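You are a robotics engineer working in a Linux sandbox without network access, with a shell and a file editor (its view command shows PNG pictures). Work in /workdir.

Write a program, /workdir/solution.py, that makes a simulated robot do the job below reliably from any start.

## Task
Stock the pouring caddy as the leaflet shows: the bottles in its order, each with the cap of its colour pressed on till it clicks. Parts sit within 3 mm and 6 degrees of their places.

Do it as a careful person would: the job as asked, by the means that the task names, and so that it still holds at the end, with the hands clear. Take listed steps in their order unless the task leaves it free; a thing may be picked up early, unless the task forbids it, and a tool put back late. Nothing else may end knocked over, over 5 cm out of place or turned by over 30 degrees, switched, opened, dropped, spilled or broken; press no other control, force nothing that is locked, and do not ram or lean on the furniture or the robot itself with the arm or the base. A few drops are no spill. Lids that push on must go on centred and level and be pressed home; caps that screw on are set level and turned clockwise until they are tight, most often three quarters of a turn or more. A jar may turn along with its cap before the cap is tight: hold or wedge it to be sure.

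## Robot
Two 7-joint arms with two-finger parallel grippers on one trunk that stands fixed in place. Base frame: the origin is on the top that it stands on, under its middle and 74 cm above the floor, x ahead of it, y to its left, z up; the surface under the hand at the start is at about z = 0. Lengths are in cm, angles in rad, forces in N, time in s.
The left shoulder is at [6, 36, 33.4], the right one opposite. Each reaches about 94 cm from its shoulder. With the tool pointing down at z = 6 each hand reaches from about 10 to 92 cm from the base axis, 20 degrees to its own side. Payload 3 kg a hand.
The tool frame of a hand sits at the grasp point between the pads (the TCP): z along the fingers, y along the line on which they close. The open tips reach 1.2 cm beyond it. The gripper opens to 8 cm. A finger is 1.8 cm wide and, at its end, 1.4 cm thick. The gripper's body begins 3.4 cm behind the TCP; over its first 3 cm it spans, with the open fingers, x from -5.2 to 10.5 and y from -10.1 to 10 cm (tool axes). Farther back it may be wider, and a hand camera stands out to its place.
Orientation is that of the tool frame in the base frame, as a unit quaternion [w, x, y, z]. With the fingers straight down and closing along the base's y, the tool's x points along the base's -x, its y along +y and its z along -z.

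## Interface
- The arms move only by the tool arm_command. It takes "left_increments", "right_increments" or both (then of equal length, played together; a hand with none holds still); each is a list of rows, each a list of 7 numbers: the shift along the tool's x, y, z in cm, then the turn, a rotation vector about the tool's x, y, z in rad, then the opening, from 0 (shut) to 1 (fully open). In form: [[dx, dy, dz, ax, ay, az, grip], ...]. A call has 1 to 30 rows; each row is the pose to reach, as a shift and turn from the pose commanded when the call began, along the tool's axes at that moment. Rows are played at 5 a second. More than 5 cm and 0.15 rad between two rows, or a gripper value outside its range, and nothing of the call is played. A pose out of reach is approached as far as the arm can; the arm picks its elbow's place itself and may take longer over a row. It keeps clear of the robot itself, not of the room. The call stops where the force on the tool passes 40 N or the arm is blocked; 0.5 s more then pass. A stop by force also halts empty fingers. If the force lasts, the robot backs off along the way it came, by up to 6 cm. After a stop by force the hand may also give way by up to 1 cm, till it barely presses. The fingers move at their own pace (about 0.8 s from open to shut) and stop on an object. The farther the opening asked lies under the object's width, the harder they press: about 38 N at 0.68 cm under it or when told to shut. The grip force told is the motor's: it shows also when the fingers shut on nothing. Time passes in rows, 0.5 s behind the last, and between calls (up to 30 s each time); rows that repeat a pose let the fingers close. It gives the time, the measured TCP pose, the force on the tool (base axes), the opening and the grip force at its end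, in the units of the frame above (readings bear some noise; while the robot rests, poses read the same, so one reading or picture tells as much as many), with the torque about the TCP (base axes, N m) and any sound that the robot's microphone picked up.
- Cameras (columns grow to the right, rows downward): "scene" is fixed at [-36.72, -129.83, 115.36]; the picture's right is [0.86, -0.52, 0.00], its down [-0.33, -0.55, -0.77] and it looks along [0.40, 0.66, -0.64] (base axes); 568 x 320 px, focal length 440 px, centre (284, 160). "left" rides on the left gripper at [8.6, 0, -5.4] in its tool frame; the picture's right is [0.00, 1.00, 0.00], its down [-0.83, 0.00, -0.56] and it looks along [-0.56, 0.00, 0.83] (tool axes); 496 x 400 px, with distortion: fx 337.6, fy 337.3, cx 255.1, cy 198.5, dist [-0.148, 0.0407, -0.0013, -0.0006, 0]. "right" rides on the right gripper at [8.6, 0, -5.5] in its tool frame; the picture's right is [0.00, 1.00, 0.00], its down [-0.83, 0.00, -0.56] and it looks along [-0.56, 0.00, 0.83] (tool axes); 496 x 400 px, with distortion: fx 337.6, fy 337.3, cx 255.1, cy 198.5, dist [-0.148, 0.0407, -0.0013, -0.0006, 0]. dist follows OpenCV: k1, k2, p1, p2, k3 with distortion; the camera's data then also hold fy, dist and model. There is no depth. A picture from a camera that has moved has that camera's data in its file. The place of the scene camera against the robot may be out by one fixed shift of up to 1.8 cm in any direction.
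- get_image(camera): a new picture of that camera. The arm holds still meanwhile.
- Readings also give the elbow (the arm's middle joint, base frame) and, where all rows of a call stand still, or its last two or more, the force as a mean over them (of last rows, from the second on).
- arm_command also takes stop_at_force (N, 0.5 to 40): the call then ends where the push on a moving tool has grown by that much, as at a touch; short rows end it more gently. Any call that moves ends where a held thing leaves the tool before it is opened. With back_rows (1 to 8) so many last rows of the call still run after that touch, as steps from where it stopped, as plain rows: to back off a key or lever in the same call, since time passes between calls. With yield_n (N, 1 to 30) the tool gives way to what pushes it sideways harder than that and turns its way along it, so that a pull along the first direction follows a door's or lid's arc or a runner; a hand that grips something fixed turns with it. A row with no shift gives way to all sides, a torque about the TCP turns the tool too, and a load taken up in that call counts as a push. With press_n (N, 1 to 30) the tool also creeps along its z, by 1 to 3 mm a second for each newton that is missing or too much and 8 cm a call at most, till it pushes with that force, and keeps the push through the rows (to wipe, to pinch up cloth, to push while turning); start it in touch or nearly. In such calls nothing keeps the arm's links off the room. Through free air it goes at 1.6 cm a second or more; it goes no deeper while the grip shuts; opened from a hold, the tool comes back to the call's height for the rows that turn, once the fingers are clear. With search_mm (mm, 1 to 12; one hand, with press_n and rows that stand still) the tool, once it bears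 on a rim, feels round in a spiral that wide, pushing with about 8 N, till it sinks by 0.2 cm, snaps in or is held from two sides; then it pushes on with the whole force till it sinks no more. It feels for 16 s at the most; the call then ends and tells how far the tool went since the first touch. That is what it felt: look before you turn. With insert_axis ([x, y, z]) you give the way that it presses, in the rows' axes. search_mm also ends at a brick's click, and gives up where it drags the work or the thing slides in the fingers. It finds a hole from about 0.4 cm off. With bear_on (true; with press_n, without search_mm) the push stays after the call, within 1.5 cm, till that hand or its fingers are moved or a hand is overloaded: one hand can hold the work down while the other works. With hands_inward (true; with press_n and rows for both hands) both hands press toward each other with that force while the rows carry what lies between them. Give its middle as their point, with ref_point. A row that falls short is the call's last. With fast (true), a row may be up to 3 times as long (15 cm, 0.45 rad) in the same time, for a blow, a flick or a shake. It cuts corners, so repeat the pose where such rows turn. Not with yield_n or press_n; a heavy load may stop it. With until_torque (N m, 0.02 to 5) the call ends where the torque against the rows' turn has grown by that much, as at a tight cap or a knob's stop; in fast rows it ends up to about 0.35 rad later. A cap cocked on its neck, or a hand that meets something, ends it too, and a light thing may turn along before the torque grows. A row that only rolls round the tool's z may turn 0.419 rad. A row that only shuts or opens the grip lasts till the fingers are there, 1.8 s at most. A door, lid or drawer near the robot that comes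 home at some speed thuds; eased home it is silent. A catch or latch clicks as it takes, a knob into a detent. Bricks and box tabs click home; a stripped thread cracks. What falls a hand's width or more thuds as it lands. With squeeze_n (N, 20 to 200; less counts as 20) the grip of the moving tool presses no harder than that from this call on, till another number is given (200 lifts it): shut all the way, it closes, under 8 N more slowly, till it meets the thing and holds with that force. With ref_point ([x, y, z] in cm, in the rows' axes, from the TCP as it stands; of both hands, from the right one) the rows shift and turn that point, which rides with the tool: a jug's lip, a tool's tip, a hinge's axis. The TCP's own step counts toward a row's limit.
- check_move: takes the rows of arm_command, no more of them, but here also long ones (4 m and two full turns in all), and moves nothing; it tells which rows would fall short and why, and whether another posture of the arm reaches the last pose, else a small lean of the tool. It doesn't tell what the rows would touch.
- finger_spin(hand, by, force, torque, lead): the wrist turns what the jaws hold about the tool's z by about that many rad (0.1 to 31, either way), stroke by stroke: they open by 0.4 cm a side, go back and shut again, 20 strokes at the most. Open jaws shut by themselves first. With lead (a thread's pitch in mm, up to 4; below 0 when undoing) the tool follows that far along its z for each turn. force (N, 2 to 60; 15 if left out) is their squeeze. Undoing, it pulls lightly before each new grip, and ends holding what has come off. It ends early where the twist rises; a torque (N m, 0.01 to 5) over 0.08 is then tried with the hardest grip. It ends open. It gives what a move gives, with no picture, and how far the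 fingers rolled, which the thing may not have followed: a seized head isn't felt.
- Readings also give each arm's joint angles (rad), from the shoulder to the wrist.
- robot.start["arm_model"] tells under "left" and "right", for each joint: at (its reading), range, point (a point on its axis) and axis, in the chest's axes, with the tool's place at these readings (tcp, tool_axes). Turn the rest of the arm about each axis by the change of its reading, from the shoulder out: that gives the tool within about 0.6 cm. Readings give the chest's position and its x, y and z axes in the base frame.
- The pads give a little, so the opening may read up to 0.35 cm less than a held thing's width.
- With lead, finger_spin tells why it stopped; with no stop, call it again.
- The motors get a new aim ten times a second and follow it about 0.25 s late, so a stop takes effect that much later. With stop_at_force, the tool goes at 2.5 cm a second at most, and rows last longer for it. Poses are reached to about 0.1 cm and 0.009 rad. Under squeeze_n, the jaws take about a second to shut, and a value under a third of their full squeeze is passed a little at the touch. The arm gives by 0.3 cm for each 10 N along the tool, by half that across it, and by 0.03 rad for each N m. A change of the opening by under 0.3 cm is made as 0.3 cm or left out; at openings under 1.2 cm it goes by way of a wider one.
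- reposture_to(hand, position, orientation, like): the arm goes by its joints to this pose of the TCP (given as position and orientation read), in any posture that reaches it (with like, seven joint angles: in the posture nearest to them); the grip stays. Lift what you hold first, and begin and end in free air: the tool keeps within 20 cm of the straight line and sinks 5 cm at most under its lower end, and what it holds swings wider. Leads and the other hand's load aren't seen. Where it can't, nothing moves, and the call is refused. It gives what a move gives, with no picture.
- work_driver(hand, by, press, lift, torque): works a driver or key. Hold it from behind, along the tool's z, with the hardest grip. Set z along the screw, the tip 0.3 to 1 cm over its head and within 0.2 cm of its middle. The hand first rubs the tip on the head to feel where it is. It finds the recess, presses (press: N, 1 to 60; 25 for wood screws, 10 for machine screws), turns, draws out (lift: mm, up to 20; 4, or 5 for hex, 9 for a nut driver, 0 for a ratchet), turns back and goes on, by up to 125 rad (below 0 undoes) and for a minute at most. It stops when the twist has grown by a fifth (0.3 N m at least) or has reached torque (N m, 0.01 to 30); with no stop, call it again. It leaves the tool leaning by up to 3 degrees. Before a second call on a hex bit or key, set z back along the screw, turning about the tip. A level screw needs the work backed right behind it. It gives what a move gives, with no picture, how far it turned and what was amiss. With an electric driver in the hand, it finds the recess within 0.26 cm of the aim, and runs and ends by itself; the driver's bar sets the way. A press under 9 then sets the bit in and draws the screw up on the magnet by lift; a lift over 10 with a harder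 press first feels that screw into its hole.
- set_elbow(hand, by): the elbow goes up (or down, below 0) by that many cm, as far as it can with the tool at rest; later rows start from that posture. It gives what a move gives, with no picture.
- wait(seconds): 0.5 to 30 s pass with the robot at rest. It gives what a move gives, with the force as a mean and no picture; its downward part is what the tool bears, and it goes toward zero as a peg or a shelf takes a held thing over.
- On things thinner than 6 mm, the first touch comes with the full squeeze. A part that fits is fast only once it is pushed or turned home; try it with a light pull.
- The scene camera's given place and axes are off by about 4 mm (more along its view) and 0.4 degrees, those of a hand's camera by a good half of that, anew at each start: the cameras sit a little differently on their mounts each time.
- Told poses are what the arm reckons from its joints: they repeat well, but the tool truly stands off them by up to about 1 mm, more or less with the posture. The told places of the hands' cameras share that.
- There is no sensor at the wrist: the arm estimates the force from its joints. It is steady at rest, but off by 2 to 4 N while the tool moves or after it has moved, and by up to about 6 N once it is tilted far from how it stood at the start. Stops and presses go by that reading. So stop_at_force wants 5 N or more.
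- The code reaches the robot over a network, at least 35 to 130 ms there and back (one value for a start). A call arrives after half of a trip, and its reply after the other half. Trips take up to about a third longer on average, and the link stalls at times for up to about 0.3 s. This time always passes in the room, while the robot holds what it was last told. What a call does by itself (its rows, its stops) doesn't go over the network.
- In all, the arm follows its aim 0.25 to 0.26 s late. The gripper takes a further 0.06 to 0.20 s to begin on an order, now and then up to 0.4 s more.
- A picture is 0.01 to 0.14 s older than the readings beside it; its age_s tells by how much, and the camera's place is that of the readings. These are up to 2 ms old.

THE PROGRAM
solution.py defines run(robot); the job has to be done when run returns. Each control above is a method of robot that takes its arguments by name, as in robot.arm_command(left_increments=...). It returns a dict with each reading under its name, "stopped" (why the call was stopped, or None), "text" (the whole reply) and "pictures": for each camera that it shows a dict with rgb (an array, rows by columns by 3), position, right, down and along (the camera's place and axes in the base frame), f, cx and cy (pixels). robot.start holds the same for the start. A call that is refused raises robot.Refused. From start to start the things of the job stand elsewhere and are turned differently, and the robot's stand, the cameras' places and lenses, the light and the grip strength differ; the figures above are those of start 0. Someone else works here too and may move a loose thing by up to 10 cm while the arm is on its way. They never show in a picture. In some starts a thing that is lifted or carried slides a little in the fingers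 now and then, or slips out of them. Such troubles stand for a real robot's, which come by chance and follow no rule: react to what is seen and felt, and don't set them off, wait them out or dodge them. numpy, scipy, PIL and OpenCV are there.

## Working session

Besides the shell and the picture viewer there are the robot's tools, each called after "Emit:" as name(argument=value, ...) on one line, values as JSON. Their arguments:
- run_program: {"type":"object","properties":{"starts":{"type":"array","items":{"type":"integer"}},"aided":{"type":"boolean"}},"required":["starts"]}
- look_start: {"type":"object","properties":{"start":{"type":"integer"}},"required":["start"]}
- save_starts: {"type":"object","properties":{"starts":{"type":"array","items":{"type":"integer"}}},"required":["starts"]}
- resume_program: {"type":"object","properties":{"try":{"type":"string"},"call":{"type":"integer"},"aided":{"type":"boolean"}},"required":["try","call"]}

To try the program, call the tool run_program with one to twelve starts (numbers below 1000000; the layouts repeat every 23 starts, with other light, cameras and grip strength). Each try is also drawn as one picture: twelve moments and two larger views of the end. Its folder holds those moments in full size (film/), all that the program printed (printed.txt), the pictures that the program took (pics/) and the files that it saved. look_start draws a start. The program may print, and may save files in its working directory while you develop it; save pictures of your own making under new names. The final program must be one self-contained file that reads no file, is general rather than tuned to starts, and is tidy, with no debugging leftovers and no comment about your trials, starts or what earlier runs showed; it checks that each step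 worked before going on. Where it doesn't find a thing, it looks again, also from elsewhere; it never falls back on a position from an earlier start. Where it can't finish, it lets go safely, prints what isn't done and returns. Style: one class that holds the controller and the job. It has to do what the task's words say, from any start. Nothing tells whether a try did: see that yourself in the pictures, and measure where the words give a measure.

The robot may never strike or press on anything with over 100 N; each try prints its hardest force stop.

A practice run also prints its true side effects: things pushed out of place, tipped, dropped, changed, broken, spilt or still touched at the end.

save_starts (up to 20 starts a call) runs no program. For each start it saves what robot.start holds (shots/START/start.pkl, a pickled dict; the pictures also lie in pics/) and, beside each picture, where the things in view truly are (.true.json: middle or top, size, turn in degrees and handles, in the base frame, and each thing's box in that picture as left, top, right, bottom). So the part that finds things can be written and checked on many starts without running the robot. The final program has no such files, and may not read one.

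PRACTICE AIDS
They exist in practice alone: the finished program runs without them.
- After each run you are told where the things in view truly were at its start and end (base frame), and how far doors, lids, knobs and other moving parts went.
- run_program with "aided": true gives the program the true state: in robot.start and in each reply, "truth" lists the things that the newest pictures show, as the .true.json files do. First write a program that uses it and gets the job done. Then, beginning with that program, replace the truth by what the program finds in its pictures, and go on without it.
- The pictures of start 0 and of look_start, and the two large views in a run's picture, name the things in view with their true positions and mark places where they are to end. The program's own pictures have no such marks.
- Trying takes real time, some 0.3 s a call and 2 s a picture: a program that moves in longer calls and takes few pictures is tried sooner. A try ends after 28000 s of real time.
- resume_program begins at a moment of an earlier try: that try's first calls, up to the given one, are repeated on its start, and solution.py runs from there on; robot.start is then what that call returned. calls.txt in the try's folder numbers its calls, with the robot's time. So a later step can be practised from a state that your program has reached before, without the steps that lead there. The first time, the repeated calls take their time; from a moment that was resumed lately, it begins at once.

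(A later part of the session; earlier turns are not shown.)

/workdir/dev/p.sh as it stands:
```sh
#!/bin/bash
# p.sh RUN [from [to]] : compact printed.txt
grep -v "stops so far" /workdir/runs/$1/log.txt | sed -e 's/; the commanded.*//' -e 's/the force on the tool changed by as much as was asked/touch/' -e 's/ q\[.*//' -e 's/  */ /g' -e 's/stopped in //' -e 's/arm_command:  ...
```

```bash
cd /workdir; cat src/30_kit.py
```

```text
# ----------------------------------------------------------------------------------- the kit

# A convex piece of a thing's outline. Its colour gates the search for its edges ("own" is the
# thing's colour); light is +1 or -1 if it is known to be lighter or darker than what is around it.
Part = namedtuple("Part", "points colour light", defaults=("own", 0))
# A way to hold a thing: the tool's pose in the thing's frame and the width between the pads.
# In a loose grip the thing may twist, so that is good only for taking it to a handier place.
Grip = namedtuple("Grip", "pose width cost loose", defaults=(False,))
# A hollow thing has the same outline in so many poses turned about its y. Its mouth tells them apart:
# the points inside are darker than those on the rim by more than shade.
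Mouth = namedtuple("Mouth", "twins rim inside shade", defaults=(0.15,))
ROUND = 24
UPRIGHT, ON_SIDE, ON_FACE, ON_HEAD = np.eye(4), turn("y", -np.pi / 2), turn("x", np.pi / 2), turn("y", np.pi)
ACROSS = turn("z", np.pi / 2)


def lathe(*profile, at=(0, 0)):
    return np.array([(at[0] + r * np.cos(a), at[1] + r * np.sin(a), z) for r, z in profile for a in around(32)])


def block(width, depth, *heights, at=(0, 0)):
    return np.array([(at[0] + i * width / 2, at[1] + j * depth / 2, z) for i in (-1, 1) for j in (-1, 1) for z in heights])


def border(width, depth, height):
    """Points round a rectangle."""
    ring = lathe((1, 0))
    return ring / np.abs(ring).max(1, keepdims=True) * (width / 2, depth / 2, 0) + height * UP


def blade(*profile):
    """A 3 mm plate in the xz plane, from half widths and heights."""
    return np.array([(i * half, j * 0.15, z) for half, z in profile for i in (-1, 1) for j in (-1, 1)])


def grips(width, *ways, cost=0.0, frame=UPRIGHT):
    """Grips that close along y, from (tilt in degrees toward x, TCP x, TCP z), each with the camera on either side."""
    return [Grip(frame @ shift(x, 0, z) @ turn("y", np.radians(tilt)) @ DOWN @ turn("z", side), width, cost + min(abs(tilt) / 15, 3))
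            for tilt, x, z in ways for side in (0, np.pi)]


def all_round(width, *spots, frame=UPRIGHT):
    """Grips on each of the spots (x, z), tilted from above to below."""
    return grips(width, *((tilt, x, z) for tilt in range(0, 181, 15) for x, z in spots), cost=2, frame=frame)


def edge_grips(width, *heights):
    """Grips across a plate at those heights, so shallow that the fingertips' lowest corners stay clear of what it lies on."""
    ways = [(tilt, 1.2 * np.sin(a) + 0.9 * abs(np.cos(a)) - 0.09, z + 1.2 * np.cos(a) - 0.9 * np.sin(a) * np.sign(90 - tilt))
            for tilt in (10, 25, 40, 45, 52, 60, 90, 120, 135) for a in [np.radians(tilt)] for z in heights]
    return grips(width, *ways, cost=2, frame=ACROSS)


def opening_for(grip):
    return max(grip.width + 0.9, 1.3)


def is_over_table(tools, grip):
    """In which of the tool poses the hand points downward and is clear of the table."""
    spheres = hand_spheres(opening_for(grip))
    return (tools[:, 2, 2] < -0.4) & ((carry(tools, spheres[:, :3])[..., 2] - spheres[:, 3]).min(1) > 0.05)


def with_load(spheres, thing, grip):
    own = thing.shape.spheres
    return np.vstack([spheres, np.c_[carry(inverse(grip.pose), own[:, :3]), own[:, 3]]])


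@dataclass(frozen=True, eq=False)
class Shape:
    """A kind of thing, in a frame that stands on the middle of its foot as it does in the caddy."""
    name: str
    parts: list
    solids: list
    spins: int = 2       # Turns about z under which it looks the same.
    grips: list = ()
    lies: list = (UPRIGHT,)  # How it can rest on a table, the usual way first.
    entry: float = 2.1   # Height over its seat at which it starts to slide in.
    drop: float = 0.5    # Height over its seat at which it may be let go.
    sure: float = 0.15   # Score from which a sighting of it counts.
    spares: list = ()    # More grips, for when it has fallen over or is hemmed in.
    squeeze: int = 200
    lever: float = 9.0   # Gripped farther than this to the side of its middle, it pivots by its weight.
    corner: tuple = ()   # For sharp edges: x and y of the corner that goes in first, negated for a socket,
    cant: float = 0.7    # and how much lower than the far side that corner is held.
    mouth: Mouth = None

    @cached_property
    def points(self):
        return np.vstack([part.points for part in self.parts])

    @cached_property
    def middle(self):
        return (self.points.min(0) + self.points.max(0)) / 2

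    @cached_property
    def radius(self):
        return norm(self.points - self.middle).max()

    @cached_property
    def clearing(self):
        """How far a hand goes straight up from it, or with it, before it may go sideways."""
        return max(self.entry, 1.8) + 0.8

    @cached_property
    def probes(self):
        """Points spread through its first part."""
        points = self.parts[0].points
        return points[np.random.default_rng(0).integers(len(points), size=(60, 3))].mean(1)

    @cached_property
    def skin(self):
        """Its outermost points and some between them."""
        rng = np.random.default_rng(0)
        pairs, shares = self.points[rng.integers(len(self.points), size=(2, 120))], rng.uniform(size=(120, 1))
        return np.vstack([self.points[::1 + len(self.points) // 80], shares * pairs[0] + (1 - shares) * pairs[1]])

    @cached_property
    def turns(self):
        return turn("z", around(self.spins))

    @cached_property
    def spare_grips(self):
        """The spares in which the open hand is clear of the thing."""
        hands = [hand_spheres(opening_for(grip)) for grip in self.spares]
        return [grip for grip, hand in zip(self.spares, hands) if Solids(self.solids).room(carry(grip.pose[None], hand[:, :3]), hand[:, 3]) > 0.2]

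    @cached_property
    def ways_in(self):
        """For each corner that can lead: that corner, and the poses over the rim that edge it in.

        They are: canted above the opening, the corner dipped into it, the corner pressed against
        the opening's sides, upright, and centred.
        """
        ways, dip = [], 0.65 * self.cant
        for spin, side in itertools.product(self.turns[::max(self.spins // 12, 1)], (1, -1)):
            half = np.array([side * self.corner[0], self.corner[1], 0])
            corner, slope, outward = carry(spin, [half * np.sign(self.corner[0]), np.divide(
                self.cant / 2 * np.sign(self.corner[0]), half, out=np.zeros(3), where=half != 0), np.sign(half)])
            canted = shift(*corner) @ motion(np.r_[0, 0, 0, np.cross(UP, slope)]) @ shift(*-corner)
            steps = shifts([out * outward - depth * UP for out, depth in ((-0.3, -0.3), (-0.3, dip), (0.2, dip), (0.2, dip + 0.25), (0, dip + 0.45))])
            ways.append((corner, steps @ ([canted] * 3 + [UPRIGHT] * 2)))
        return ways

    @cached_property
    def rests(self):
        """Its poses on a table, with its middle over the origin."""
        centred = [pose @ shift(*-self.middle) for pose in self.lies]
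        return [shift(z=-carry(pose, self.points)[:, 2].min()) @ pose for pose in centred]

    def best_rest(self, grip):
        """The index of the first rest in which a hand with that grip is clear of the table."""
        return next((index for index, rest in enumerate(self.rests) if is_over_table(rest @ self.turns @ grip.pose, grip).any()), len(self.rests))

    @cached_property
    def spheres(self):
        half = self.points.max(0) - self.middle
        radius = half.min() if half.min() > 0.5 else 0.6
        spots = [np.linspace(radius - size, size - radius, int(np.ceil(size / radius - 0.1))) if size > 1.1 * radius else [0] for size in half]
        return np.array([(*self.middle + spot, 1.15 * radius + 0.1) for spot in itertools.product(*spots)])


ORDER = ("green", "red", "yellow", "purple", "orange", "blue")
DECK, FLOOR, RACK_TOP = 3.2, 1.1, 2.5
SURFACES = np.array([0, RACK_TOP, DECK])
WELLS = [(u, 4.2) for u in (-13.5, -8.1, -2.7, 2.7, 8.1, 13.5)]
POCKET, CUP_HOLE, STRAINER_HOLE, POST = (-11.8, -3.4), (-3.6, -3.4), (3.2, -3.4), (10.0, -3.4)
SLOTS = [(15.5, -1.6), (15.5, -5.2)]
RIBS = (-1.3, 1.3)
RACK_SLOTS = [shift(u, 0, 0.5) @ turn("z", np.pi / 2) for u in (-7.5, -2.5, 2.5, 7.5)]

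CADDY = Shape(
    "caddy",
    [Part(block(35.6, 15, 0, DECK), light=-1), Part(block(35.6, 15, DECK), None), Part(block(3.18, 3.18, 4.2, at=POST), None, 1),
     Part(block(7.94, 5.14, DECK, at=POCKET), None), *(Part(block(1.87, 0.42, DECK, at=at), None, -1) for at in SLOTS),
     *(Part(lathe((r, DECK), at=at), None) for at, r in [(CUP_HOLE, 1.96), (STRAINER_HOLE, 1.25)] + [(at, 1.85) for at in WELLS])],
    [box((-17.8, -7.5, 0), (17.8, 7.5, DECK)), box((-1.6, -1.6, DECK), (1.6, 1.6, 4.2), shift(*POST))], spins=1, sure=0.3)
LEAFLET = Shape("leaflet", [Part(block(15, 42, 0, at=(7.5, 0)))], [box((0, -21.5, 0), (13, 21.5, 30.5), turn("y", np.pi / 6))])
RACK = Shape("rack", [Part(block(19, 6, RACK_TOP), None), Part(block(19, 6, 0, RACK_TOP), None, -1)],
             [box((-9.5, -3, 0), (9.5, 3, RACK_TOP))], spins=1)
BOTTLE = Shape(
    "bottle",
    [Part(lathe((1.7, 0), (1.8, 0.15), (1.8, 6.0), (1.65, 6.5), (1.2, 7.0))),
     Part(lathe((1.13, 7.0), (1.13, 8.0)), "white"), Part(lathe((0.48, 8.0), (0.2, 9.8)), "white")],
    [drum(1.8, 0, 6.4), drum(1.4, 6.4, 7), drum(1.13, 7, 8), drum(0.4, 8, 9.8)], ROUND,
    grips(2.26, (0, 0, 8.25), (20, 0.2, 8.45), (35, 0.4, 8.5)) + grips(3.6, (45, 0.3, 5.5), cost=1), [UPRIGHT, ON_SIDE], sure=0.11,
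    spares=grips(2.26, (50, 0.4, 8.4), (63, 0.4, 8.3), cost=2) + all_round(3.6, (0.3, 1.5), (0.3, 3.5), (0.3, 5.5)), squeeze=20, lever=3.0)
CAP = Shape(
    "cap", [Part(lathe((0.85, 0), (0.85, 2.15), (0.65, 2.4))), Part(lathe((0.85, 0), (0.85, 2.15)), None)], [drum(0.85, 0, 2.4)], ROUND,
    grips(1.7, (0, 0, 1.9), (45, 0.75, 1.55), (90, 0.5, 1.2), (135, 0.2, 0.9), (180, 0, 0.5)),
    [ON_SIDE, UPRIGHT, ON_HEAD], entry=1.8, drop=0, sure=0.29, mouth=Mouth(2, lathe((0.65, 0)), lathe((0.2, 0))))
SPLIT_CUP = Shape(
    "split cup", [Part(block(5, 7.8, 0, 5), None), Part(block(5, 7.8, 5), None, 1)],
    [box((-2.5, -3.9, 0), (2.5, 3.9, 0.3))] + [box(low, high, turn("z", side)) for side in (0, np.pi) for low, high in (
        ((2.2, -3.9, 0), (2.5, 3.9, 5)), ((-2.5, 3.6, 0), (2.5, 3.9, 5)))],
    grips=grips(0.3, (0, 0, 4.7), *((side * tilt, side * x, 4.9) for tilt, x in ((20, 0.4), (40, 0.8)) for side in (-1, 1)), frame=shift(y=3.75)),
    lies=[UPRIGHT, ON_SIDE, ON_FACE, ON_HEAD], sure=0.3, corner=(2.5, 3.9), mouth=Mouth(4, border(4.7, 7.5, 5), border(3.4, 6.2, 5)),
    spares=all_round(5, (0, 0.5), (0, 4.5), (2.9, 0.6), (2.9, 4.4), frame=ACROSS))
DIVIDER = Shape(
    "divider", [Part(blade((2.15, 0), (2.15, 4.9), (1.1, 6.6)))], [box((-2.15, -0.15, 0), (2.15, 0.15, 5.7)), box((-1.4, -0.15, 5.7), (1.4, 0.15, 6.6))],
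    grips=grips(0.3, (0, 0, 6.3)) + grips(0.3, (12, 2.2, 5.4), (18, 2.1, 5.6), (25, 2.0, 5.8), (35, 1.7, 6.1), cost=0.5),
    lies=[ON_FACE], entry=4.7, drop=3.5, corner=(2.15, 0), spares=edge_grips(4.3, 4.3))
STIRRER = Shape(
    "stirrer", [Part(block(1.8, 0.3, 0, 11.5), None)], [box((-0.9, -0.15, 0), (0.9, 0.15, 11.5))],
    grips=grips(0.3, *((tilt, 0, 10.6) for tilt in (0, 20, 40, 60))) + grips(1.8, (0, 0, 10.6), (20, 0, 10.6), (40, 0, 10.6), cost=2, frame=ACROSS),
    lies=[ON_FACE], sure=0.3, corner=(0.9, 0), cant=0.6, spares=edge_grips(1.8, 10.5, 6.5, 1.0))
CANVAS = Shape(
    "canvas", [Part(block(5, 5, 0, 1.8), light=-1)], [box((-2.5, -2.5, 0), (2.5, 2.5, 1.8))], 4,
    grips(5, (0, 0, 1.45), (0, 1.2, 1.7), (20, 0, 1.7), (20, 1.2, 1.7), (35, 0.8, 1.7), (50, 0.8, 1.7)), [UPRIGHT, ON_SIDE, ON_HEAD],
    entry=1.0, drop=0, sure=0.25, corner=(-1.65, -1.65), cant=0.45, mouth=Mouth(2, border(4.1, 4.1, 0), border(1.6, 1.6, 0)),
    spares=all_round(5, (0, 0.3), (2.1, 0.3), (2.1, 1.5)), squeeze=30)
STRAINER = Shape(
    "strainer", [Part(lathe((2.4, 4.4), (2.4, 5.3))), Part(lathe((1.1, 0), (1.2, 0.2), (1.2, 2.4)))],
    [drum(1.2, 0, 2.6), drum(1.8, 2.6, 4.0), drum(2.4, 4.0, 5.3)], ROUND, grips(4.8, (0, 0, 5.1), (20, 0, 5.2), (35, 0, 5.2), (50, 0, 5.2)),
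    [UPRIGHT, turn("y", -1.29), ON_HEAD], spares=all_round(4.8, (0.2, 4.85)) + all_round(2.4, (0.2, 0.6)), squeeze=20)
MEASURING_CUP = Shape(
    "measuring cup", [Part(lathe((1.9, 0), (1.9, 4.8)))], [drum(1.9, 0, 4.8)], ROUND,
    grips(3.8, (0, 0, 4.4), (20, 0, 4.4), (35, 0, 4.4), (50, 0, 4.4)), [UPRIGHT, ON_SIDE, ON_HEAD],
    sure=0.2, corner=(1.9, 0), mouth=Mouth(2, lathe((1.76, 4.8)), lathe((1.2, 4.8)), 0.03),
    spares=all_round(3.8, (0.3, 0.4), (0.3, 2.4), (0.3, 4.4)), squeeze=20)
PAD_PROFILE = [(0.947, -0.589)] + [(0.377 + 0.57 * np.cos(a), 0.566 + 0.57 * np.sin(a)) for a in np.linspace(0, np.pi / 2, 5)]
PADS = Shape("open pads", [Part(np.array([(i * x, side * y, z) for x, z in PAD_PROFILE for i in (-1, 1) for y in (4.04, 4.91)]), None, -1)
                           for side in (-1, 1)], [])


@dataclass(eq=False)
class Thing:
    shape: Shape
    colour: str
    pose: np.ndarray = None   # None while it is lost or in a hand.
    host: "Thing" = None      # What it belongs in or on,
    seat: np.ndarray = None   # and where, in that thing's frame.
    base: "Thing" = None      # What it is in or on now.

    def __str__(self):
        return f"{self.colour} {self.shape.name}"

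    @property
    def middle(self):
        return carry(self.pose, [self.shape.middle])[0]

    @property
    def probes(self):
        return carry(self.pose, self.shape.probes)

    @property
    def solids(self):
        return [solid._replace(pose=self.pose @ solid.pose) for solid in self.shape.solids]

    @property
    def is_level(self):
        """Tells if it is taken to lie in one of its rests."""
        return np.isclose(np.array(self.shape.lies)[:, 2, 2], self.pose[2, 2], 0, 1e-6).any()

    @property
    def goal(self):
        return self.host.pose @ self.seat


def stock_list(caddy):
    """The things that go into the caddy, in the order of the leaflet's steps."""
    def thing(shape, colour, host, at, height, angle=0.0):
        return Thing(shape, colour, None, host, shift(*at, height) @ turn("z", angle))

    bottles = [thing(BOTTLE, colour, caddy, well, FLOOR) for colour, well in zip(ORDER, WELLS)]
    cup = thing(SPLIT_CUP, "white", caddy, POCKET, FLOOR, np.pi / 2)
    return [*bottles, *(thing(CAP, bottle.colour, bottle, (0, 0), 8.0) for bottle in bottles),
            cup, *(thing(DIVIDER, "teal", cup, (0, rib), 0.3) for rib in RIBS),
            thing(CANVAS, "black", caddy, POST, DECK), thing(STRAINER, "pink", caddy, STRAINER_HOLE, FLOOR),
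            thing(MEASURING_CUP, "sky", caddy, CUP_HOLE, FLOOR), *(thing(STIRRER, "birch", caddy, slot, FLOOR) for slot in SLOTS)]
```

```bash
cd /workdir; cat src/60_seeing.py; cat dev/hook.py | head -120; cat dev/e4.py; cat dev/build.py
```

```text
    # ---- seeing

    def calibrate(self, hand, data):
        """Measures how the camera sits on its hand, from where it shows the open pads."""
        self.pad_views[hand].append(Picture(data, hand, np.eye(4), CAMERA, []))
        found = fit(Thing(PADS, "black", np.eye(4)), self.pad_views[hand], [], (0.14, 0.14, 0.3, 0.0015, 0.0015, 0.0015), CAMERA)
        if found.score > 0.5:
            self.mount[hand][:] = inverse(found.pose) @ CAMERA

    def picture(self, hand):
        self.call("wait", seconds=0.5)
        data = self.robot.get_image(camera=hand)["pictures"][hand]
        tool, gap = self.tool(hand), self.read(hand, "finger_gap")
        if gap > FULL_GAP - 0.05 and len(self.pad_views[hand]) < 5:
            self.calibrate(hand, data)
        arms = arm_solids(OTHER[hand], self.posture(OTHER[hand])) + arm_solids(hand, self.posture(hand), False)[:12]
        picture = Picture(data, hand, tool, self.mount[hand], finger_solids(tool, gap) + TRUNK + arms, self.wood[hand])
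        picture.balance(self.solids())
        self.wood[hand] = picture.wood
        return picture

    def look(self, points, distance, slants, headings=around(12), without=(), earlier=()):
        """A picture from the place that shows most of the points, away from where the earlier ones were taken."""
        eyes = np.array([shift(*points.mean(0)) @ turn("z", angle) @ turn("y", -slant) @ shift(z=distance)
                         for slant in slants for angle in headings]) @ DOWN @ turn("z", np.pi / 2)
        tools, solids = eyes @ inverse(CAMERA), self.solids(*without)
        shown = np.array([replace(self.pad_views["left"][0], tool=tool, robot=TRUNK + finger_solids(tool, FULL_GAP))
                         .shows(points, solids).mean() for tool in tools])
        view_costs = 8 * (1 - shown) + sum(4 * np.exp(-3 * norm(eyes[:, :3, 3] - old.eye) / distance) for old in earlier)
        for _ in range(4):
            options = []
            for hand in [self.load.hand] if self.load else HANDS:
                postures, index = solve_postures(hand, tools, 33)
                park = self.parks(OTHER[hand])[0]
                costs, scene = self.effort(hand, postures, park) + view_costs[index], self.scene(hand, park, CRUISE - 1.5)
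                for batch in np.array_split(np.argsort(costs), len(costs) // 150 + 1) if len(costs) else ():
                    free = batch[arm_room(hand, postures[batch], self.spheres(hand), *scene) > 1.5]
                    if len(free):
                        options.append((costs[free[0]], hand, postures[free[0]]))
                        break
            if options:
                _, hand, posture = min(options)
                with suppress(Setback):
                    self.travel(hand, posture, self.parks(OTHER[hand])[0])
                    return self.picture(hand)
        raise Setback("no place to look from")

    def overview(self, places, distance, slants=(0, 0.25, 0.5), earlier=()):
        """Pictures of the table around each of the places that can be looked at."""
        pictures = []
        for place in places:
            points = table_grid(np.subtract(place, 0.4 * distance), np.add(place, 0.45 * distance), 0.1 * distance).reshape(-1, 3)
            with suppress(Setback):
                pictures.append(self.look(points, distance, slants, earlier=earlier))
        return pictures

    def look_round(self, place, distance, earlier=()):
        """Pictures of the table around a place from above and from two sides, other than the earlier ones."""
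        pictures = []
        for slants in ((0, 0.25, 0.4), (0.5, 0.7), (0.5, 0.7)):
            pictures += self.overview([place], distance, slants, [*earlier, *pictures])
        return pictures

    def move(self, thing, pose):
        """Notes a thing's pose, or with None that it is lost or lifted; what is in or on it goes along."""
        old, thing.pose = thing.pose, pose
        if old is not None:
            self.last_seen[thing] = carry(old, [thing.shape.middle])[0]
        for rider in self.things:
            if rider.base is thing and pose is not None and rider in self.done:
                self.move(rider, rider.goal)
            elif rider.base is thing and rider.pose is not None:
                self.move(rider, None if pose is None else pose @ inverse(old) @ rider.pose)

    def note(self, thing, sighting, base=None):
        """Takes a sighting for true if it is clear enough, and tells if it is; less will do in the thing's seat."""
        is_clear = sighting.score > thing.shape.sure * (0.4 if thing in self.done else 0.7 if base and base is thing.host else 1)
        if is_clear:
            self.move(thing, sighting.pose)
            thing.base = base
        return is_clear

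    def alike(self, thing):
        """The solids of what has the same colour as the thing."""
        others = [other for other in self.things if other.colour != thing.colour or other is thing]
        return self.solids(*others) + (TRUNK if thing.colour in MUTED else [])

    def spot(self, thing, pictures, grid):
        """Searches the pictures for a thing in its usual rest somewhere on the grid; tells if it is clearly there."""
        solids = self.solids(thing)
        poses = likely_poses(thing, thing.shape.rests[0], pictures, grid, solids, self.alike(thing), 4)
        for reach in (0.7, 0.3):
            sightings = [sight(replace(thing, pose=pose), pictures, solids, sliding(replace(thing, pose=pose), reach)) for pose in poses]
            poses = [sighting.pose for sighting in sightings]
        if sightings:
            self.last_seen[thing] = best_of(sightings).pose[:3, 3]
        return self.note(thing, best_of(sightings))

    def spot_leaflet(self, pictures, grid):
        """Finds the leaflet's stand by the strip of table that its foot covers."""
        covered = 1 - 2 * colour_map(pictures, "wood", grid, 0, self.solids())
        poses = best_footprints(covered, grid, LEAFLET.points, np.linspace(-0.3, 0.3, 31), 1)
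        self.leaflet.pose = poses[0] if poses else None

    def spot_rack(self, pictures, grid):
        """Finds the rack, which hardly stands out from the table, together with what stands in it."""
        plates = (thing for thing in self.stock if thing.shape in (DIVIDER, STIRRER))
        slots = {thing: slot for thing, slot in zip(plates, RACK_SLOTS) if thing.base is self.rack or thing not in self.last_seen}
        inmates = [replace(thing, pose=slot) for thing, slot in slots.items()]
        parts = [part._replace(points=carry(inmate.pose, part.points)) for inmate in inmates for part in inmate.shape.parts]
        whole = replace(RACK, parts=RACK.parts + parts, solids=RACK.solids + [solid for inmate in inmates for solid in inmate.solids])
        solids, sightings = self.solids(self.rack, *slots), []
        for inmate in inmates[:1]:
            for pose in likely_poses(inmate, shift(z=0.5), pictures, grid, solids, (), 3):
                pose = fit(replace(inmate, pose=pose), pictures, solids, (0.4, 0.4, 0, 0, 0, 0.15)).pose
                guesses = [pose @ flip @ inverse(twin.pose) for flip in inmate.shape.turns for twin in inmates if twin.shape is inmate.shape]
                sightings += [fit(Thing(whole, "teal", guess), pictures, solids, (0.3, 0.3, 0, 0, 0, 0.06)) for guess in guesses]
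        if self.note(self.rack, best_of(sightings)):
            for thing, slot in slots.items():
                thing.pose, thing.base = self.rack.pose @ slot, self.rack

    def survey(self):
        """Finds the caddy, then the leaflet, the stock and the bounds of the room."""
        pictures = []
        for place in itertools.product((27, 40, 15), (12, -15, 42, -42)):
            pictures += self.overview([place], 48)
            if pictures and self.spot(self.caddy, pictures, table_grid((0, -70), (60, 80))):
                break
        else:
            raise Setback("the caddy was not found")
        y = self.caddy.middle[1]
        self.grid = table_grid((-6, y - 70), (80, y + 70))
        places = [(x, y + side) for side, rows in zip((42, 14, -14, -42), itertools.cycle(((18, 50), (50, 18)))) for x in rows]
        pictures += self.overview(places, 46)
        self.move(self.caddy, fit(self.caddy, pictures, [], sliding(self.caddy, 0.3)).pose)
        near = self.grid[20:-25, 40:-30]
        self.spot_leaflet(pictures, table_grid((36, y - 40), (64, y + 40)))
        self.spot_rack(pictures, near)
        for thing in sorted(self.stock, key=lambda thing: (thing.shape is CAP, -thing.shape.sure)):
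            if thing.shape not in (DIVIDER, STIRRER):
                self.spot(thing, pictures, near)
        self.find_lost(self.caddy)
        self.free, room = chart_table(pictures, self.grid, self.solids())
        self.room_solids = room + (UNSEEN_ROOM[1:2] if self.leaflet.pose is None else [])

    def find(self, thing):
        """Looks for a lost thing: around where it was last, then all over the table, from ever new sides."""
        y, last = self.grid[..., 1].mean(), self.last_seen.get(thing)
        places = [] if last is None else [(last[:2], 36), (last[:2], 28)]
        pictures = []
        for place, distance in places + [((x, y + side), 38) for side in (0, 34, -34) for x in (52, 20)]:
            pictures += self.look_round(place, distance, pictures)
            if pictures:
                self.locate(thing, pictures[-6:], table_grid(np.subtract(place, 24), np.add(place, 24)))
            if thing.pose is not None:
                if last is not None and norm(thing.middle - last) < 0.5:
                    self.faint.add(thing)
                if thing.shape.mouth:
                    self.unfaced.add(thing)
                self.given_up.discard(thing)
                return
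        self.missed[thing].clear()
        self.given_up.add(thing)
        raise Setback(f"the {thing} was not found")

    def locate(self, thing, pictures, grid):
        """Notes where the pictures show a lost thing: in its seat, in the rack, or anyhow and anywhere on the grid."""
        if thing is self.caddy:
            self.spot(thing, pictures, self.grid)
        elif thing is self.rack or thing.shape in (DIVIDER, STIRRER) and thing not in self.last_seen:
            self.spot_rack(pictures, self.grid)
        else:
            seated, racked = self.sight_seated(thing, pictures), self.sight_racked(thing, pictures)
            best = clearest(best_of((seated, racked)), sight_fallen(thing, pictures, grid, self.solids(), self.alike(thing), self.missed[thing]))
            if best is seated or best is racked:
                self.note(thing, best, thing.host if best is seated else self.rack)
            elif self.note(thing, best) and self.caddy.pose is not None:
                is_sunk = Solids(self.caddy.solids).room(carry(best.pose[None], thing.shape.skin), np.zeros(1)) < -0.5
                thing.base = self.caddy if is_sunk and abs(best.pose[2, 2]) > 0.95 else None

    def find_lost(self, due):
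        """Finds what has got lost, since it may be in the way; only the thing that is due must be found."""
        for thing in self.things:
            if thing.pose is None and thing is not self.leaflet and not (self.load and self.load.thing is thing):
                if thing in (due, self.caddy):
                    self.find(thing)
                elif thing not in self.done | self.given_up:
                    with suppress(Setback):
                        self.find(thing)

    def sight_racked(self, thing, pictures):
        """The best sighting of the thing in a free slot of the rack."""
        slots = self.rack.pose @ RACK_SLOTS if self.rack.pose is not None and thing.shape in (DIVIDER, STIRRER) else ()
        taken = [other.pose[:3, 3] for other in self.stock if other.base is self.rack and other.pose is not None]
        return best_of(self.resight(replace(thing, pose=slot, base=self.rack), pictures, self.solids())
                       for slot in slots if all(norm(slot[:3, 3] - foot) > 2 for foot in taken))

    def sight_seated(self, thing, pictures):
        """The best sighting of the thing in its seat or stuck on its way in."""
        def at(height, aside, along):
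            spread = aside, aside, along, aside / 4, aside / 4, 0.02 * (thing.shape.spins < ROUND)
            return sight(replace(thing, pose=shift(z=height) @ thing.goal), pictures, self.solids(thing), spread)

        if not self.is_ready(thing):
            return best_of(())
        return clearest(best_of(at(0, aside, 0.05) for aside in (0.06, 0.12)), *(at(share * thing.shape.entry, 0.12, 0.4) for share in (0.5, 1)))

    def resight(self, thing, pictures, solids, doubt=1):
        """Looks for a thing close to where it is taken to be: leaning in the rack, slid on a level surface, or askew."""
        if thing.base is self.rack:
            return sight(thing, pictures, solids, doubt * np.array((0.08, 0.04, 0.04, 0.025, 0.012, 0.01)), thing.pose, TRUST)
        if thing.is_level:
            return sight(thing, pictures, solids, sliding(thing, 0.3 * doubt), trust=TRUST)
        askew, level = sight(thing, pictures, solids, *tumbling(thing, 0.15 * doubt), TRUST), laid_down(thing.shape, thing.pose)
        if thing.base or apart(thing.shape, thing.pose, level) > 1:
            return askew
        return clearest(self.resight(replace(thing, pose=level), pictures, solids, doubt), askew)

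    def review(self, picture, wanted):
        """Refits the wanted thing and the loose ones in a picture, and notices those that are gone from their places."""
        lost = []
        for thing in self.things:
            if thing.pose is None or thing is self.leaflet or thing.base and thing is not wanted:
                continue
            solids = self.solids(thing) + (self.held().solids if self.load else [])
            shown = picture.shows(thing.probes, solids)
            least = 0.7 if thing is not wanted else 0.05 if thing is self.caddy else 0.3
            if shown.mean() > least and norm(picture.eye - thing.middle) < 40:
                found = self.resight(thing, [picture], solids)
                if thing is wanted and found.score < thing.shape.sure:
                    found = clearest(found, self.resight(thing, [picture], solids, 3))
                is_bare = likeness(picture.tones(thing.probes[shown]), "wood").mean() > 0.6
                if found.score > 0.5 * thing.shape.sure:
                    self.move(thing, found.pose)
                elif shown.mean() > 0.7 and thing.base in (None, self.rack) and thing not in self.faint and (thing is wanted or is_bare):
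                    lost.append(thing)
        for thing in lost:
            self.move(thing, None)
        if lost:
            raise Setback(f"the {lost[0]} is no longer where it was")

    def face(self, thing):
        """Finds out on which side a hollow thing has its mouth, by looking at the sides that may have it."""
        shape, pictures = thing.shape, []
        twins = shift(*shape.middle) @ turn("y", around(shape.mouth.twins)) @ shift(*-shape.middle)
        evidence, headings = np.zeros(len(twins)), around(24)
        for _ in range(5):
            doubtful = twins[evidence > evidence.max() - 0.1]
            outwards = unit(carry(thing.pose @ doubtful, shape.mouth.rim).mean(1) - thing.middle)
            is_facing = ((turn("z", headings) @ turn("y", -0.7))[:, :3, 2] @ outwards.T).max(1) > 0.5
            if len(doubtful) == 1 or not is_facing.any():
                break
            try:
                pictures.append(self.look(thing.probes, 27, (0.6, 0.75), headings[is_facing], [thing], pictures))
            except Setback:
                return
            self.review(pictures[-1], thing)
            evidence += [openness(pictures[-1], replace(thing, pose=thing.pose @ twin), self.solids(thing)) for twin in twins]
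        thing.pose = thing.pose @ twins[np.argmax(evidence)]
        self.unfaced.discard(thing)



# ==== DEV HOOK (not in the final build)
import pickle as _pickle, time as _time, traceback as _tb, base64 as _b64, zlib as _zlib
np.set_printoptions(precision=2, suppress=True, linewidth=220)
_LOG = open("log.txt", "w", buffering=1) if __name__ != "__off__" else None
_print = print
def print(*a): _print(*a, file=_LOG)
_NAMES = {"caddy": "pouring caddy", "split cup": "split cup", "divider": "cup divider", "stirrer": "paint stirrer",
          "measuring cup": "measuring cup", "strainer": "flower strainer", "canvas": "small black canvas"}


class _Recorder:
    def __init__(self, robot, first=0):
        self._r, self.log, self.n = robot, [], first
        self.Refused, self.start = robot.Refused, robot.start
        self.log.append(("start", {}, self.slim(robot.start)))
        self.truth = robot.start.get("truth")
        self.first = first

    @staticmethod
    def slim(r):
        r = dict(r)
        if r.get("pictures"):
            r["pictures"] = {c: {k: v for k, v in p.items() if k != "rgb"} for c, p in r["pictures"].items()}
        return r

    def __getattr__(self, name):
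        def f(**kw):
            self.n += 1
            try:
                r = getattr(self._r, name)(**kw)
            except self._r.Refused as e:
                self.log.append((name, kw, str(e))); print(f"  [{self.n}] REFUSED", name, str(e)[:150])
                raise
            self.log.append((name, kw, self.slim(r)))
            if r.get("truth") is not None: self.truth = r["truth"]
            if r.get("stopped"): print(f"  [{self.n}] STOP {name}: {r['stopped'].split('; the commanded')[0].replace('the force on the tool changed by as much as was asked', 'touch')}")
            if r.get("heard"): print(f"  [{self.n}] HEARD {r['heard']}")
            for line in (r.get("text") or "").split("\n"):
                if line and not line.startswith(("clock", "left", "right", "chest", "stops so far", "heard")) and name != "get_image" and "stopped" not in line[:10].lower(): print(f"  [{self.n}] TEXT {line[:200]}")
            return r
        return f


_clearest, _scores = clearest, []
def clearest(*s):
    _scores.append(np.array([x.score for x in s])); return _clearest(*s)


_openness, _open = openness, []
def openness(*a):
    _open.append(_openness(*a)); return _open[-1]


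class _Dev(CaddyStocker):
    current = None
    notes, states, t0 = [], {}, _time.time()

    def say(self, *a):
        print(f"  [{self.robot.n}]", *a)

    def true_of(self, thing, near):
        name = _NAMES.get(thing.shape.name) or f"{thing.colour} {'paint bottle' if thing.shape is BOTTLE else 'spout cap'}"
        T = [t for t in self.robot.truth or [] if t["name"] == name]
        return min(T, key=lambda t: norm(np.array(t["centre"]) - near), default=None)

    def err(self, thing):
        if thing is None or thing.pose is None: return ""
        t = self.true_of(thing, thing.middle)
        return f"{thing} err {thing.middle - t['centre']} tilt {t['tilt']}" if t else ""

    def plain(self):
        index = lambda t: None if t is None else self.things.index(t)
        return dict(things=[(t.pose, index(t.base)) for t in self.things], mount={h: m.copy() for h, m in self.mount.items()},
                    load=self.load and (index(self.load.thing), self.load.hand, tuple(self.load.grip)), wood=dict(self.wood))

    def picture(self, hand):
        p = super().picture(hand)
        self.notes.append((self.robot.n, self.plain()))
        return p

    def plan_pick(self, thing, avoid=()):
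        t = _time.process_time(); r = super().plan_pick(thing, avoid)
        if not r: return self.say(f"no pick for {thing} {thing.middle}")
        self.say(f"pick {thing} {thing.middle} {r.hand} lean {np.degrees(lean(r.pose @ r.grip.pose @ DOWN)):.0f} w{r.grip.width} cost {r.cost:.1f} q{r.posture} cpu {_time.process_time() - t:.1f}")
        return r

    def resight(self, thing, picture, solids, doubt=1):
        r = super().resight(thing, picture, solids, doubt)
        if thing is self.current or r.score < 0.6 * thing.shape.sure or thing is self.caddy and norm((r.pose - thing.pose)[:3, 3]) > 0.15: self.say(f"resight {thing} {r.score:.2f} d {six_of(inverse(thing.pose) @ r.pose) * (1, 1, 1, 57.3, 57.3, 57.3)}")
        return r

    def settle(self, hand, goal, point, tolerance):
        n = self.robot.n; super().settle(hand, goal, point, tolerance)
        self.say(f"settle x{self.robot.n - n} miss {(carry(goal, [point]) - carry(self.tool(hand), [point]))[0]} rot {six_of(inverse(goal) @ self.tool(hand))[3:] * 57.3}", self.err(self.current) if not self.load else "")

    def aim(self, host):
        g = self.load.grip.pose; h = host and host.pose
        _scores.clear(); super().aim(host)
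        d = six_of(inverse(self.load.grip.pose) @ g)
        self.say(f"aim {_scores[0]} gap {self.read(self.load.hand, 'finger_gap'):.2f} dgrip {d[:3]} {d[3:] * 57.3} dhost {host and (host.pose - h)[:3, 3]}", self.err(self.held()), self.err(host))

    def place(self, put, host):
        self.say(f"put {'seat' if host else 'stopover'} {put.pose[:3, 3]} cost {put.cost:.1f} q{put.posture}")
        super().place(put, host)

    def set_fingers(self, hand, opening, **options):
        if self.load and opening > 0:
            self.say(f"release at {self.held().pose[:3, 3] - self.load.thing.goal[:3, 3]} F {self.read(hand, 'wrist_force')}")
        super().set_fingers(hand, opening, **options)

    def edge_in(self, rim):
        self._rim = rim
        try: super().edge_in(rim)
        finally: self._rim = None

    _rim = None
    def glide(self, hand, *goals, **options):
        r = super().glide(hand, *goals, **options)

_rise, _pick = _Dev.rise, _Dev.pick
_dropped, _rng = set(), None
def _slip(self, hand, way):
    g = self.load.grip.width; self.opening[hand] = g + 0.7
    self.play(hand, [np.r_[self.tool(hand)[:3, :3].T @ way * k, 0, 0, 0] for k in (1, 2, 3, 3)]); self.set_fingers(hand, 0); self.say("SLIP at", self.held().middle)
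def _rise2(self, hand):
    global _rng
    _rng = _rng or np.random.default_rng(int(abs(self.caddy.middle[1]) * 1000))
    if self.load and self.load.thing not in _dropped and hand in self.way_out:
        _dropped.add(self.load.thing)
        if _rng.uniform() < _SHARE[self.load.thing.shape.name]:
            (lift, level, start), tool = self.way_out[hand], self.tool(hand)
            a, b = shift(*max(level - tool[2, 3], 0) * lift / lift[2]) @ tool, shift(*start - tool[:3, 3]) @ tool
            way = (b - a)[:3, 3]; self.glide(hand, a, shift(*way * _rng.uniform(0.3, 0.65)) @ a, stride=1.2)
            _slip(self, hand, unit(way) * 0.8)
    _rise(self, hand)
_Dev.rise = _rise2
_SHARE = {"bottle": 0.5, "cap": 0.35, "split cup": 1, "divider": 0.6, "stirrer": 0.6, "canvas": 1, "strainer": 1, "measuring cup": 1}
"usage: build.py final | dev [only=0,1,2] [resume=RUN:CALL (my numbering)] [exp=FILE]"
import sys,glob,pickle,base64,zlib
src=''.join(open(f).read() for f in sorted(glob.glob('/workdir/src/[0-9]*.py')))
if sys.argv[1]=='dev':
    o=dict(a.split('=') for a in sys.argv[2:]); src+=open('/workdir/dev/hook.py').read()
    src+=f"_ONLY = {eval('['+o['only']+']') if 'only' in o else None}\n"
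    if 'resume' in o:
        run,call=o['resume'].split(':'); call=int(call); d=pickle.load(open(f'/workdir/runs/{run}/rec.pkl','rb'))
        k=max(n for n in d['states'] if n<=call); st=d['states'][k]; log=d['log'][:call-d['first']+1]
        for n,note in d['notes']:
            if k<n<=call: st.update(note)
        for nm,kw,r in log:
            if isinstance(r,dict): st['reading'].update({a:b for a,b in r.items() if a not in('pictures','truth')})
            for h in('left','right'):
                if h+'_increments' in kw: st['opening'][h]=kw[h+'_increments'][-1][6]*8
        theirs=d.get('skew',0); theirs+=sum(isinstance(r,str) for _,_,r in log)
        print('resume_program call =',call-theirs)
        src+=f"_FIRST = {call-theirs}\n_STATE = _pickle.loads(_zlib.decompress(_b64.b64decode({base64.b64encode(zlib.compress(pickle.dumps(st)))!r})))\n"
    else: src+="_FIRST, _STATE = 0, None\n"
    if 'exp' in o: src+=open(o['exp']).read()
compile(src,'s','exec'); open('/workdir/solution.py','w').write(src); print(len(src.split('\n')),'lines')
```

```bash
cd /workdir; sed -n 120,200p dev/hook.py; cat dev/sb.py; cat dev/b.sh; ls runs | tail -40 | tr '\n' ' '
```

```text
        r = super().glide(hand, *goals, **options)
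        if r and "falls short" in r: self.say("SHORT", six_of(inverse(goals[-1]) @ self.tool(hand)), self.posture(hand))
        if self._rim is not None and options.get("stride") == 0.2:
            d = six_of(inverse(self._rim) @ self.held().pose); g = six_of(inverse(self._rim) @ goals[-1] @ inverse(self.load.grip.pose))
            self.say(f"edge at {d[:3]} {(d[3:] * 57.3).round(1)} lag {(d - g)[:3]} F {self._rim[:3, :3].T @ self.read(hand, 'wrist_force')}")
        return r

    def check_seat(self, thing, pictures):
        super().check_seat(thing, pictures)
        self.say("seated", thing, thing in self.done, _scores[-1], self._fit.pose is not None and six_of(inverse(thing.goal) @ self._fit.pose) * (1, 1, 1, 57.3, 57.3, 57.3), self.err(thing) if len(pictures) == 1 else "")

    def sight_seated(self, thing, pictures):
        self._fit = super().sight_seated(thing, pictures); return self._fit

    def locate(self, thing, pictures, grid):
        t = _time.process_time(); _scores.append(None); super().locate(thing, pictures, grid)
        self.say("locate", thing, _scores[-1], thing.pose is not None and f"{thing.middle} lean {np.degrees(lean(thing.pose)):.0f} level {thing.is_level} base {thing.base}", self.err(thing), f"cpu {_time.process_time() - t:.0f}")

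    def face(self, thing):
        _open.clear(); old = thing.pose; super().face(thing)
        self.say("face", thing, np.array(_open), f"lean {np.degrees(lean(old)):.0f} -> {np.degrees(lean(thing.pose)):.0f}", self.err(thing))

    def inspect(self):
        print(f"== [{self.robot.n}] inspect"); self.current = None; super().inspect()

    def step(self, thing):
        self.current = thing
        if not self.load:
            st = self.plain(); index = self.things.index
            st.update(reading={k: v for k, v in self.reading.items() if k not in ("pictures", "truth")}, opening=dict(self.opening), done=[index(t) for t in self.done], unfaced=[index(t) for t in self.unfaced],
                      last_seen={index(t): v for t, v in self.last_seen.items()}, room=[tuple(s) for s in self.room_solids], grid=(self.grid[0, 0], self.grid[-1, -1]), free=np.packbits(self.free),
                      data={k: v for k, v in self.pad_views["left"][0].data.items() if k != "rgb"}, thing=index(thing))
            self.states[self.robot.n] = st
        print(f"== [{self.robot.n}] t={self.reading['clock']:.0f} real={_time.time() - self.t0:.0f} {thing}")
        super().step(thing)

    def restore(self, st):
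        T = self.things
        for t, (pose, base) in zip(T, st["things"]): t.pose, t.base = pose, None if base is None else T[base]
        self.load = st["load"] and Load(T[st["load"][0]], st["load"][1], Grip(*st["load"][2]))
        self.mount, self.wood, self.opening = st["mount"], st["wood"], st["opening"]
        self.reading = {**st["reading"], **self.reading}
        self.done, self.last_seen = {T[i] for i in st["done"]}, {T[i]: v for i, v in st["last_seen"].items()}
        self.unfaced = {T[i] for i in st['unfaced']} if 'unfaced' in st else {t for t in self.stock if t.shape.mouth and T.index(t) not in st['faced']}
        self.room_solids = [Solid(*s) for s in st["room"]]
        self.grid = table_grid(st["grid"][0], st["grid"][1] + CELL / 2)
        self.free = np.unpackbits(st["free"])[:self.grid[..., 0].size].reshape(self.grid.shape[:2]).astype(bool)
        view = Picture({**st["data"], "rgb": np.zeros((400, 496, 3), np.uint8)}, "left", np.eye(4), CAMERA, [])
        self.pad_views = {h: [view] * 5 for h in HANDS}

    def start_up(self):
        if not _STATE: super().start_up()

    def survey(self):
        if _STATE: return self.restore(_STATE)
        super().survey()
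        print("survey: missing", [str(t) for t in self.things if t.pose is None], "caddy", self.caddy.middle)

    def put_in(self, thing):
        i = self.stock.index(thing)
        if thing in self.done or _STATE and i + 3 < _STATE["thing"]: return
        if _ONLY is None or i in _ONLY: super().put_in(thing)

    def work(self):
        global PASSES
        if _ONLY is not None: PASSES = 1
        super().work()


def run(robot):
    r = _Recorder(robot, _FIRST)
    c = _Dev(r)
    try:
        c.work()
    except Exception:
        _tb.print_exc(file=_LOG); _tb.print_exc(file=__import__("sys").stdout)
    _print("not done:", [str(t) for t in c.stock if t not in c.done])
    _print(f"END calls {r.n} t={c.reading['clock']:.0f} real={_time.time() - c.t0:.0f} cpu={_time.process_time():.0f}")
    _pickle.dump(dict(log=r.log, first=r.first, notes=c.notes, states=c.states), open("rec.pkl", "wb"))


"sb.py RUNPREFIX : setbacks per start, collapsed"
import sys,glob,re,itertools
for d in sorted(glob.glob(f'/workdir/runs/{sys.argv[1]}_start*'),key=lambda d:int(d.split('start')[1])):
    n=0; ev=[]
    for l in open(d+'/log.txt'):
        m=re.match(r'(== | +)\[(\d+)\]',l)
        if m: n=m.group(2)
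        if 'thud' in l: ev.append((n,'THUD'))
        elif l.startswith('survey') and "missing []" not in l: ev.append((n,l.split('caddy')[0].strip()))
        elif 'seated False' in l: ev.append((n,'unseated'))
        elif re.match(r'[a-z]+ [a-z ]+: ',l) and not l.startswith(('survey','not done')):
            t,w=l.strip().split(': ',1); w=w.replace('the '+t,'it').replace('neither hand can take it to its place','NOPLAN').replace('is no longer where it was','GONE').replace('is not in the fingers','EMPTY').replace('stopped in row','row').split('; the commanded')[0]
            ev.append((n,f'{t}: {w[:70]}'))
        elif 'Error' in l: ev.append((n,l.strip()[:60]))
    print(d.split('_')[-1],' | '.join(f'[{g[0][0]}] {k}'+(f' x{len(g)}' if len(g)>1 else '') for k,g in ((k,list(g)) for k,g in itertools.groupby(ev,key=lambda e:e[1]))))
#!/bin/bash
# b.sh RUN a b : brief log
W=${W:-135} /workdir/dev/p.sh $1 $2 $3 | grep -v "${X:-resight\|settle\|^==\|edge at\|TEXT\|neither\|release}" | sed 's/^ \[[0-9]*\] no pick/no pick/' | awk '!/^no pick/ || !s[$0]++' | uniq
014_start6 014_start7 014_start8 014_start9 015_start10 015_start11 015_start2 015_start5 015_start6 015_start8 016_start1 016_start10 016_start13 016_start16 016_start18 016_start20 016_start4 016_start5 016_start6 016_start8 017_start1 017_start15 017_start18 017_start20 017_start5 017_start6 018_start0 018_start10 018_start11 018_start14 018_start19 018_start2 018_start22 018_start3 018_start4 018_start7 018_start8 018_start9 019_start0 020_start4 
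```

```bash
cd /workdir; grep -h "edge" runs/018*/log.txt | head -5; for r in runs/018*; do echo $r; grep -n "does not go in" $r/log.txt | awk -F: '{print $2}' | sort | uniq -c; done
```

```text
  [753] edge at [ 0.23 -0.28  0.27] [-5.4 -8.   0.3] lag [-0.02 -0.06  0.02] F [-0.89 -2.   -0.9 ]
  [754] edge at [-0.02  0.08  0.34] [-5.5 -8.4  0.3] lag [ 0.22 -0.2   0.09] F [ 5.91 -5.28 -0.3 ]
  [755] edge at [-0.05 -0.   -0.92] [-0.3  0.3  0.3] lag [-0.05 -0.05 -0.02] F [-1.5 -0.2 -1.8]
  [780] edge at [-0.26  0.   -0.09] [ 0.   9.3 -0.2] lag [ 0.01  0.02 -0.02] F [ 1.4  1.4 -0.4]
  [781] edge at [ 0.13  0.04 -0.06] [ 0.1  9.5 -0.2] lag [-0.1   0.06  0.02] F [-0.79  2.4   0.4 ]
runs/018_start0
      2 birch stirrer
     14 yellow cap
runs/018_start10
      7 orange cap
runs/018_start11
      1 birch stirrer
runs/018_start14
runs/018_start19
      2 black canvas
      1 sky measuring cup
runs/018_start2
runs/018_start22
      1 birch stirrer
     10 teal divider
runs/018_start3
runs/018_start4
runs/018_start7
runs/018_start8
      2 birch stirrer
runs/018_start9
      4 birch stirrer
      1 black canvas
      1 sky measuring cup
```

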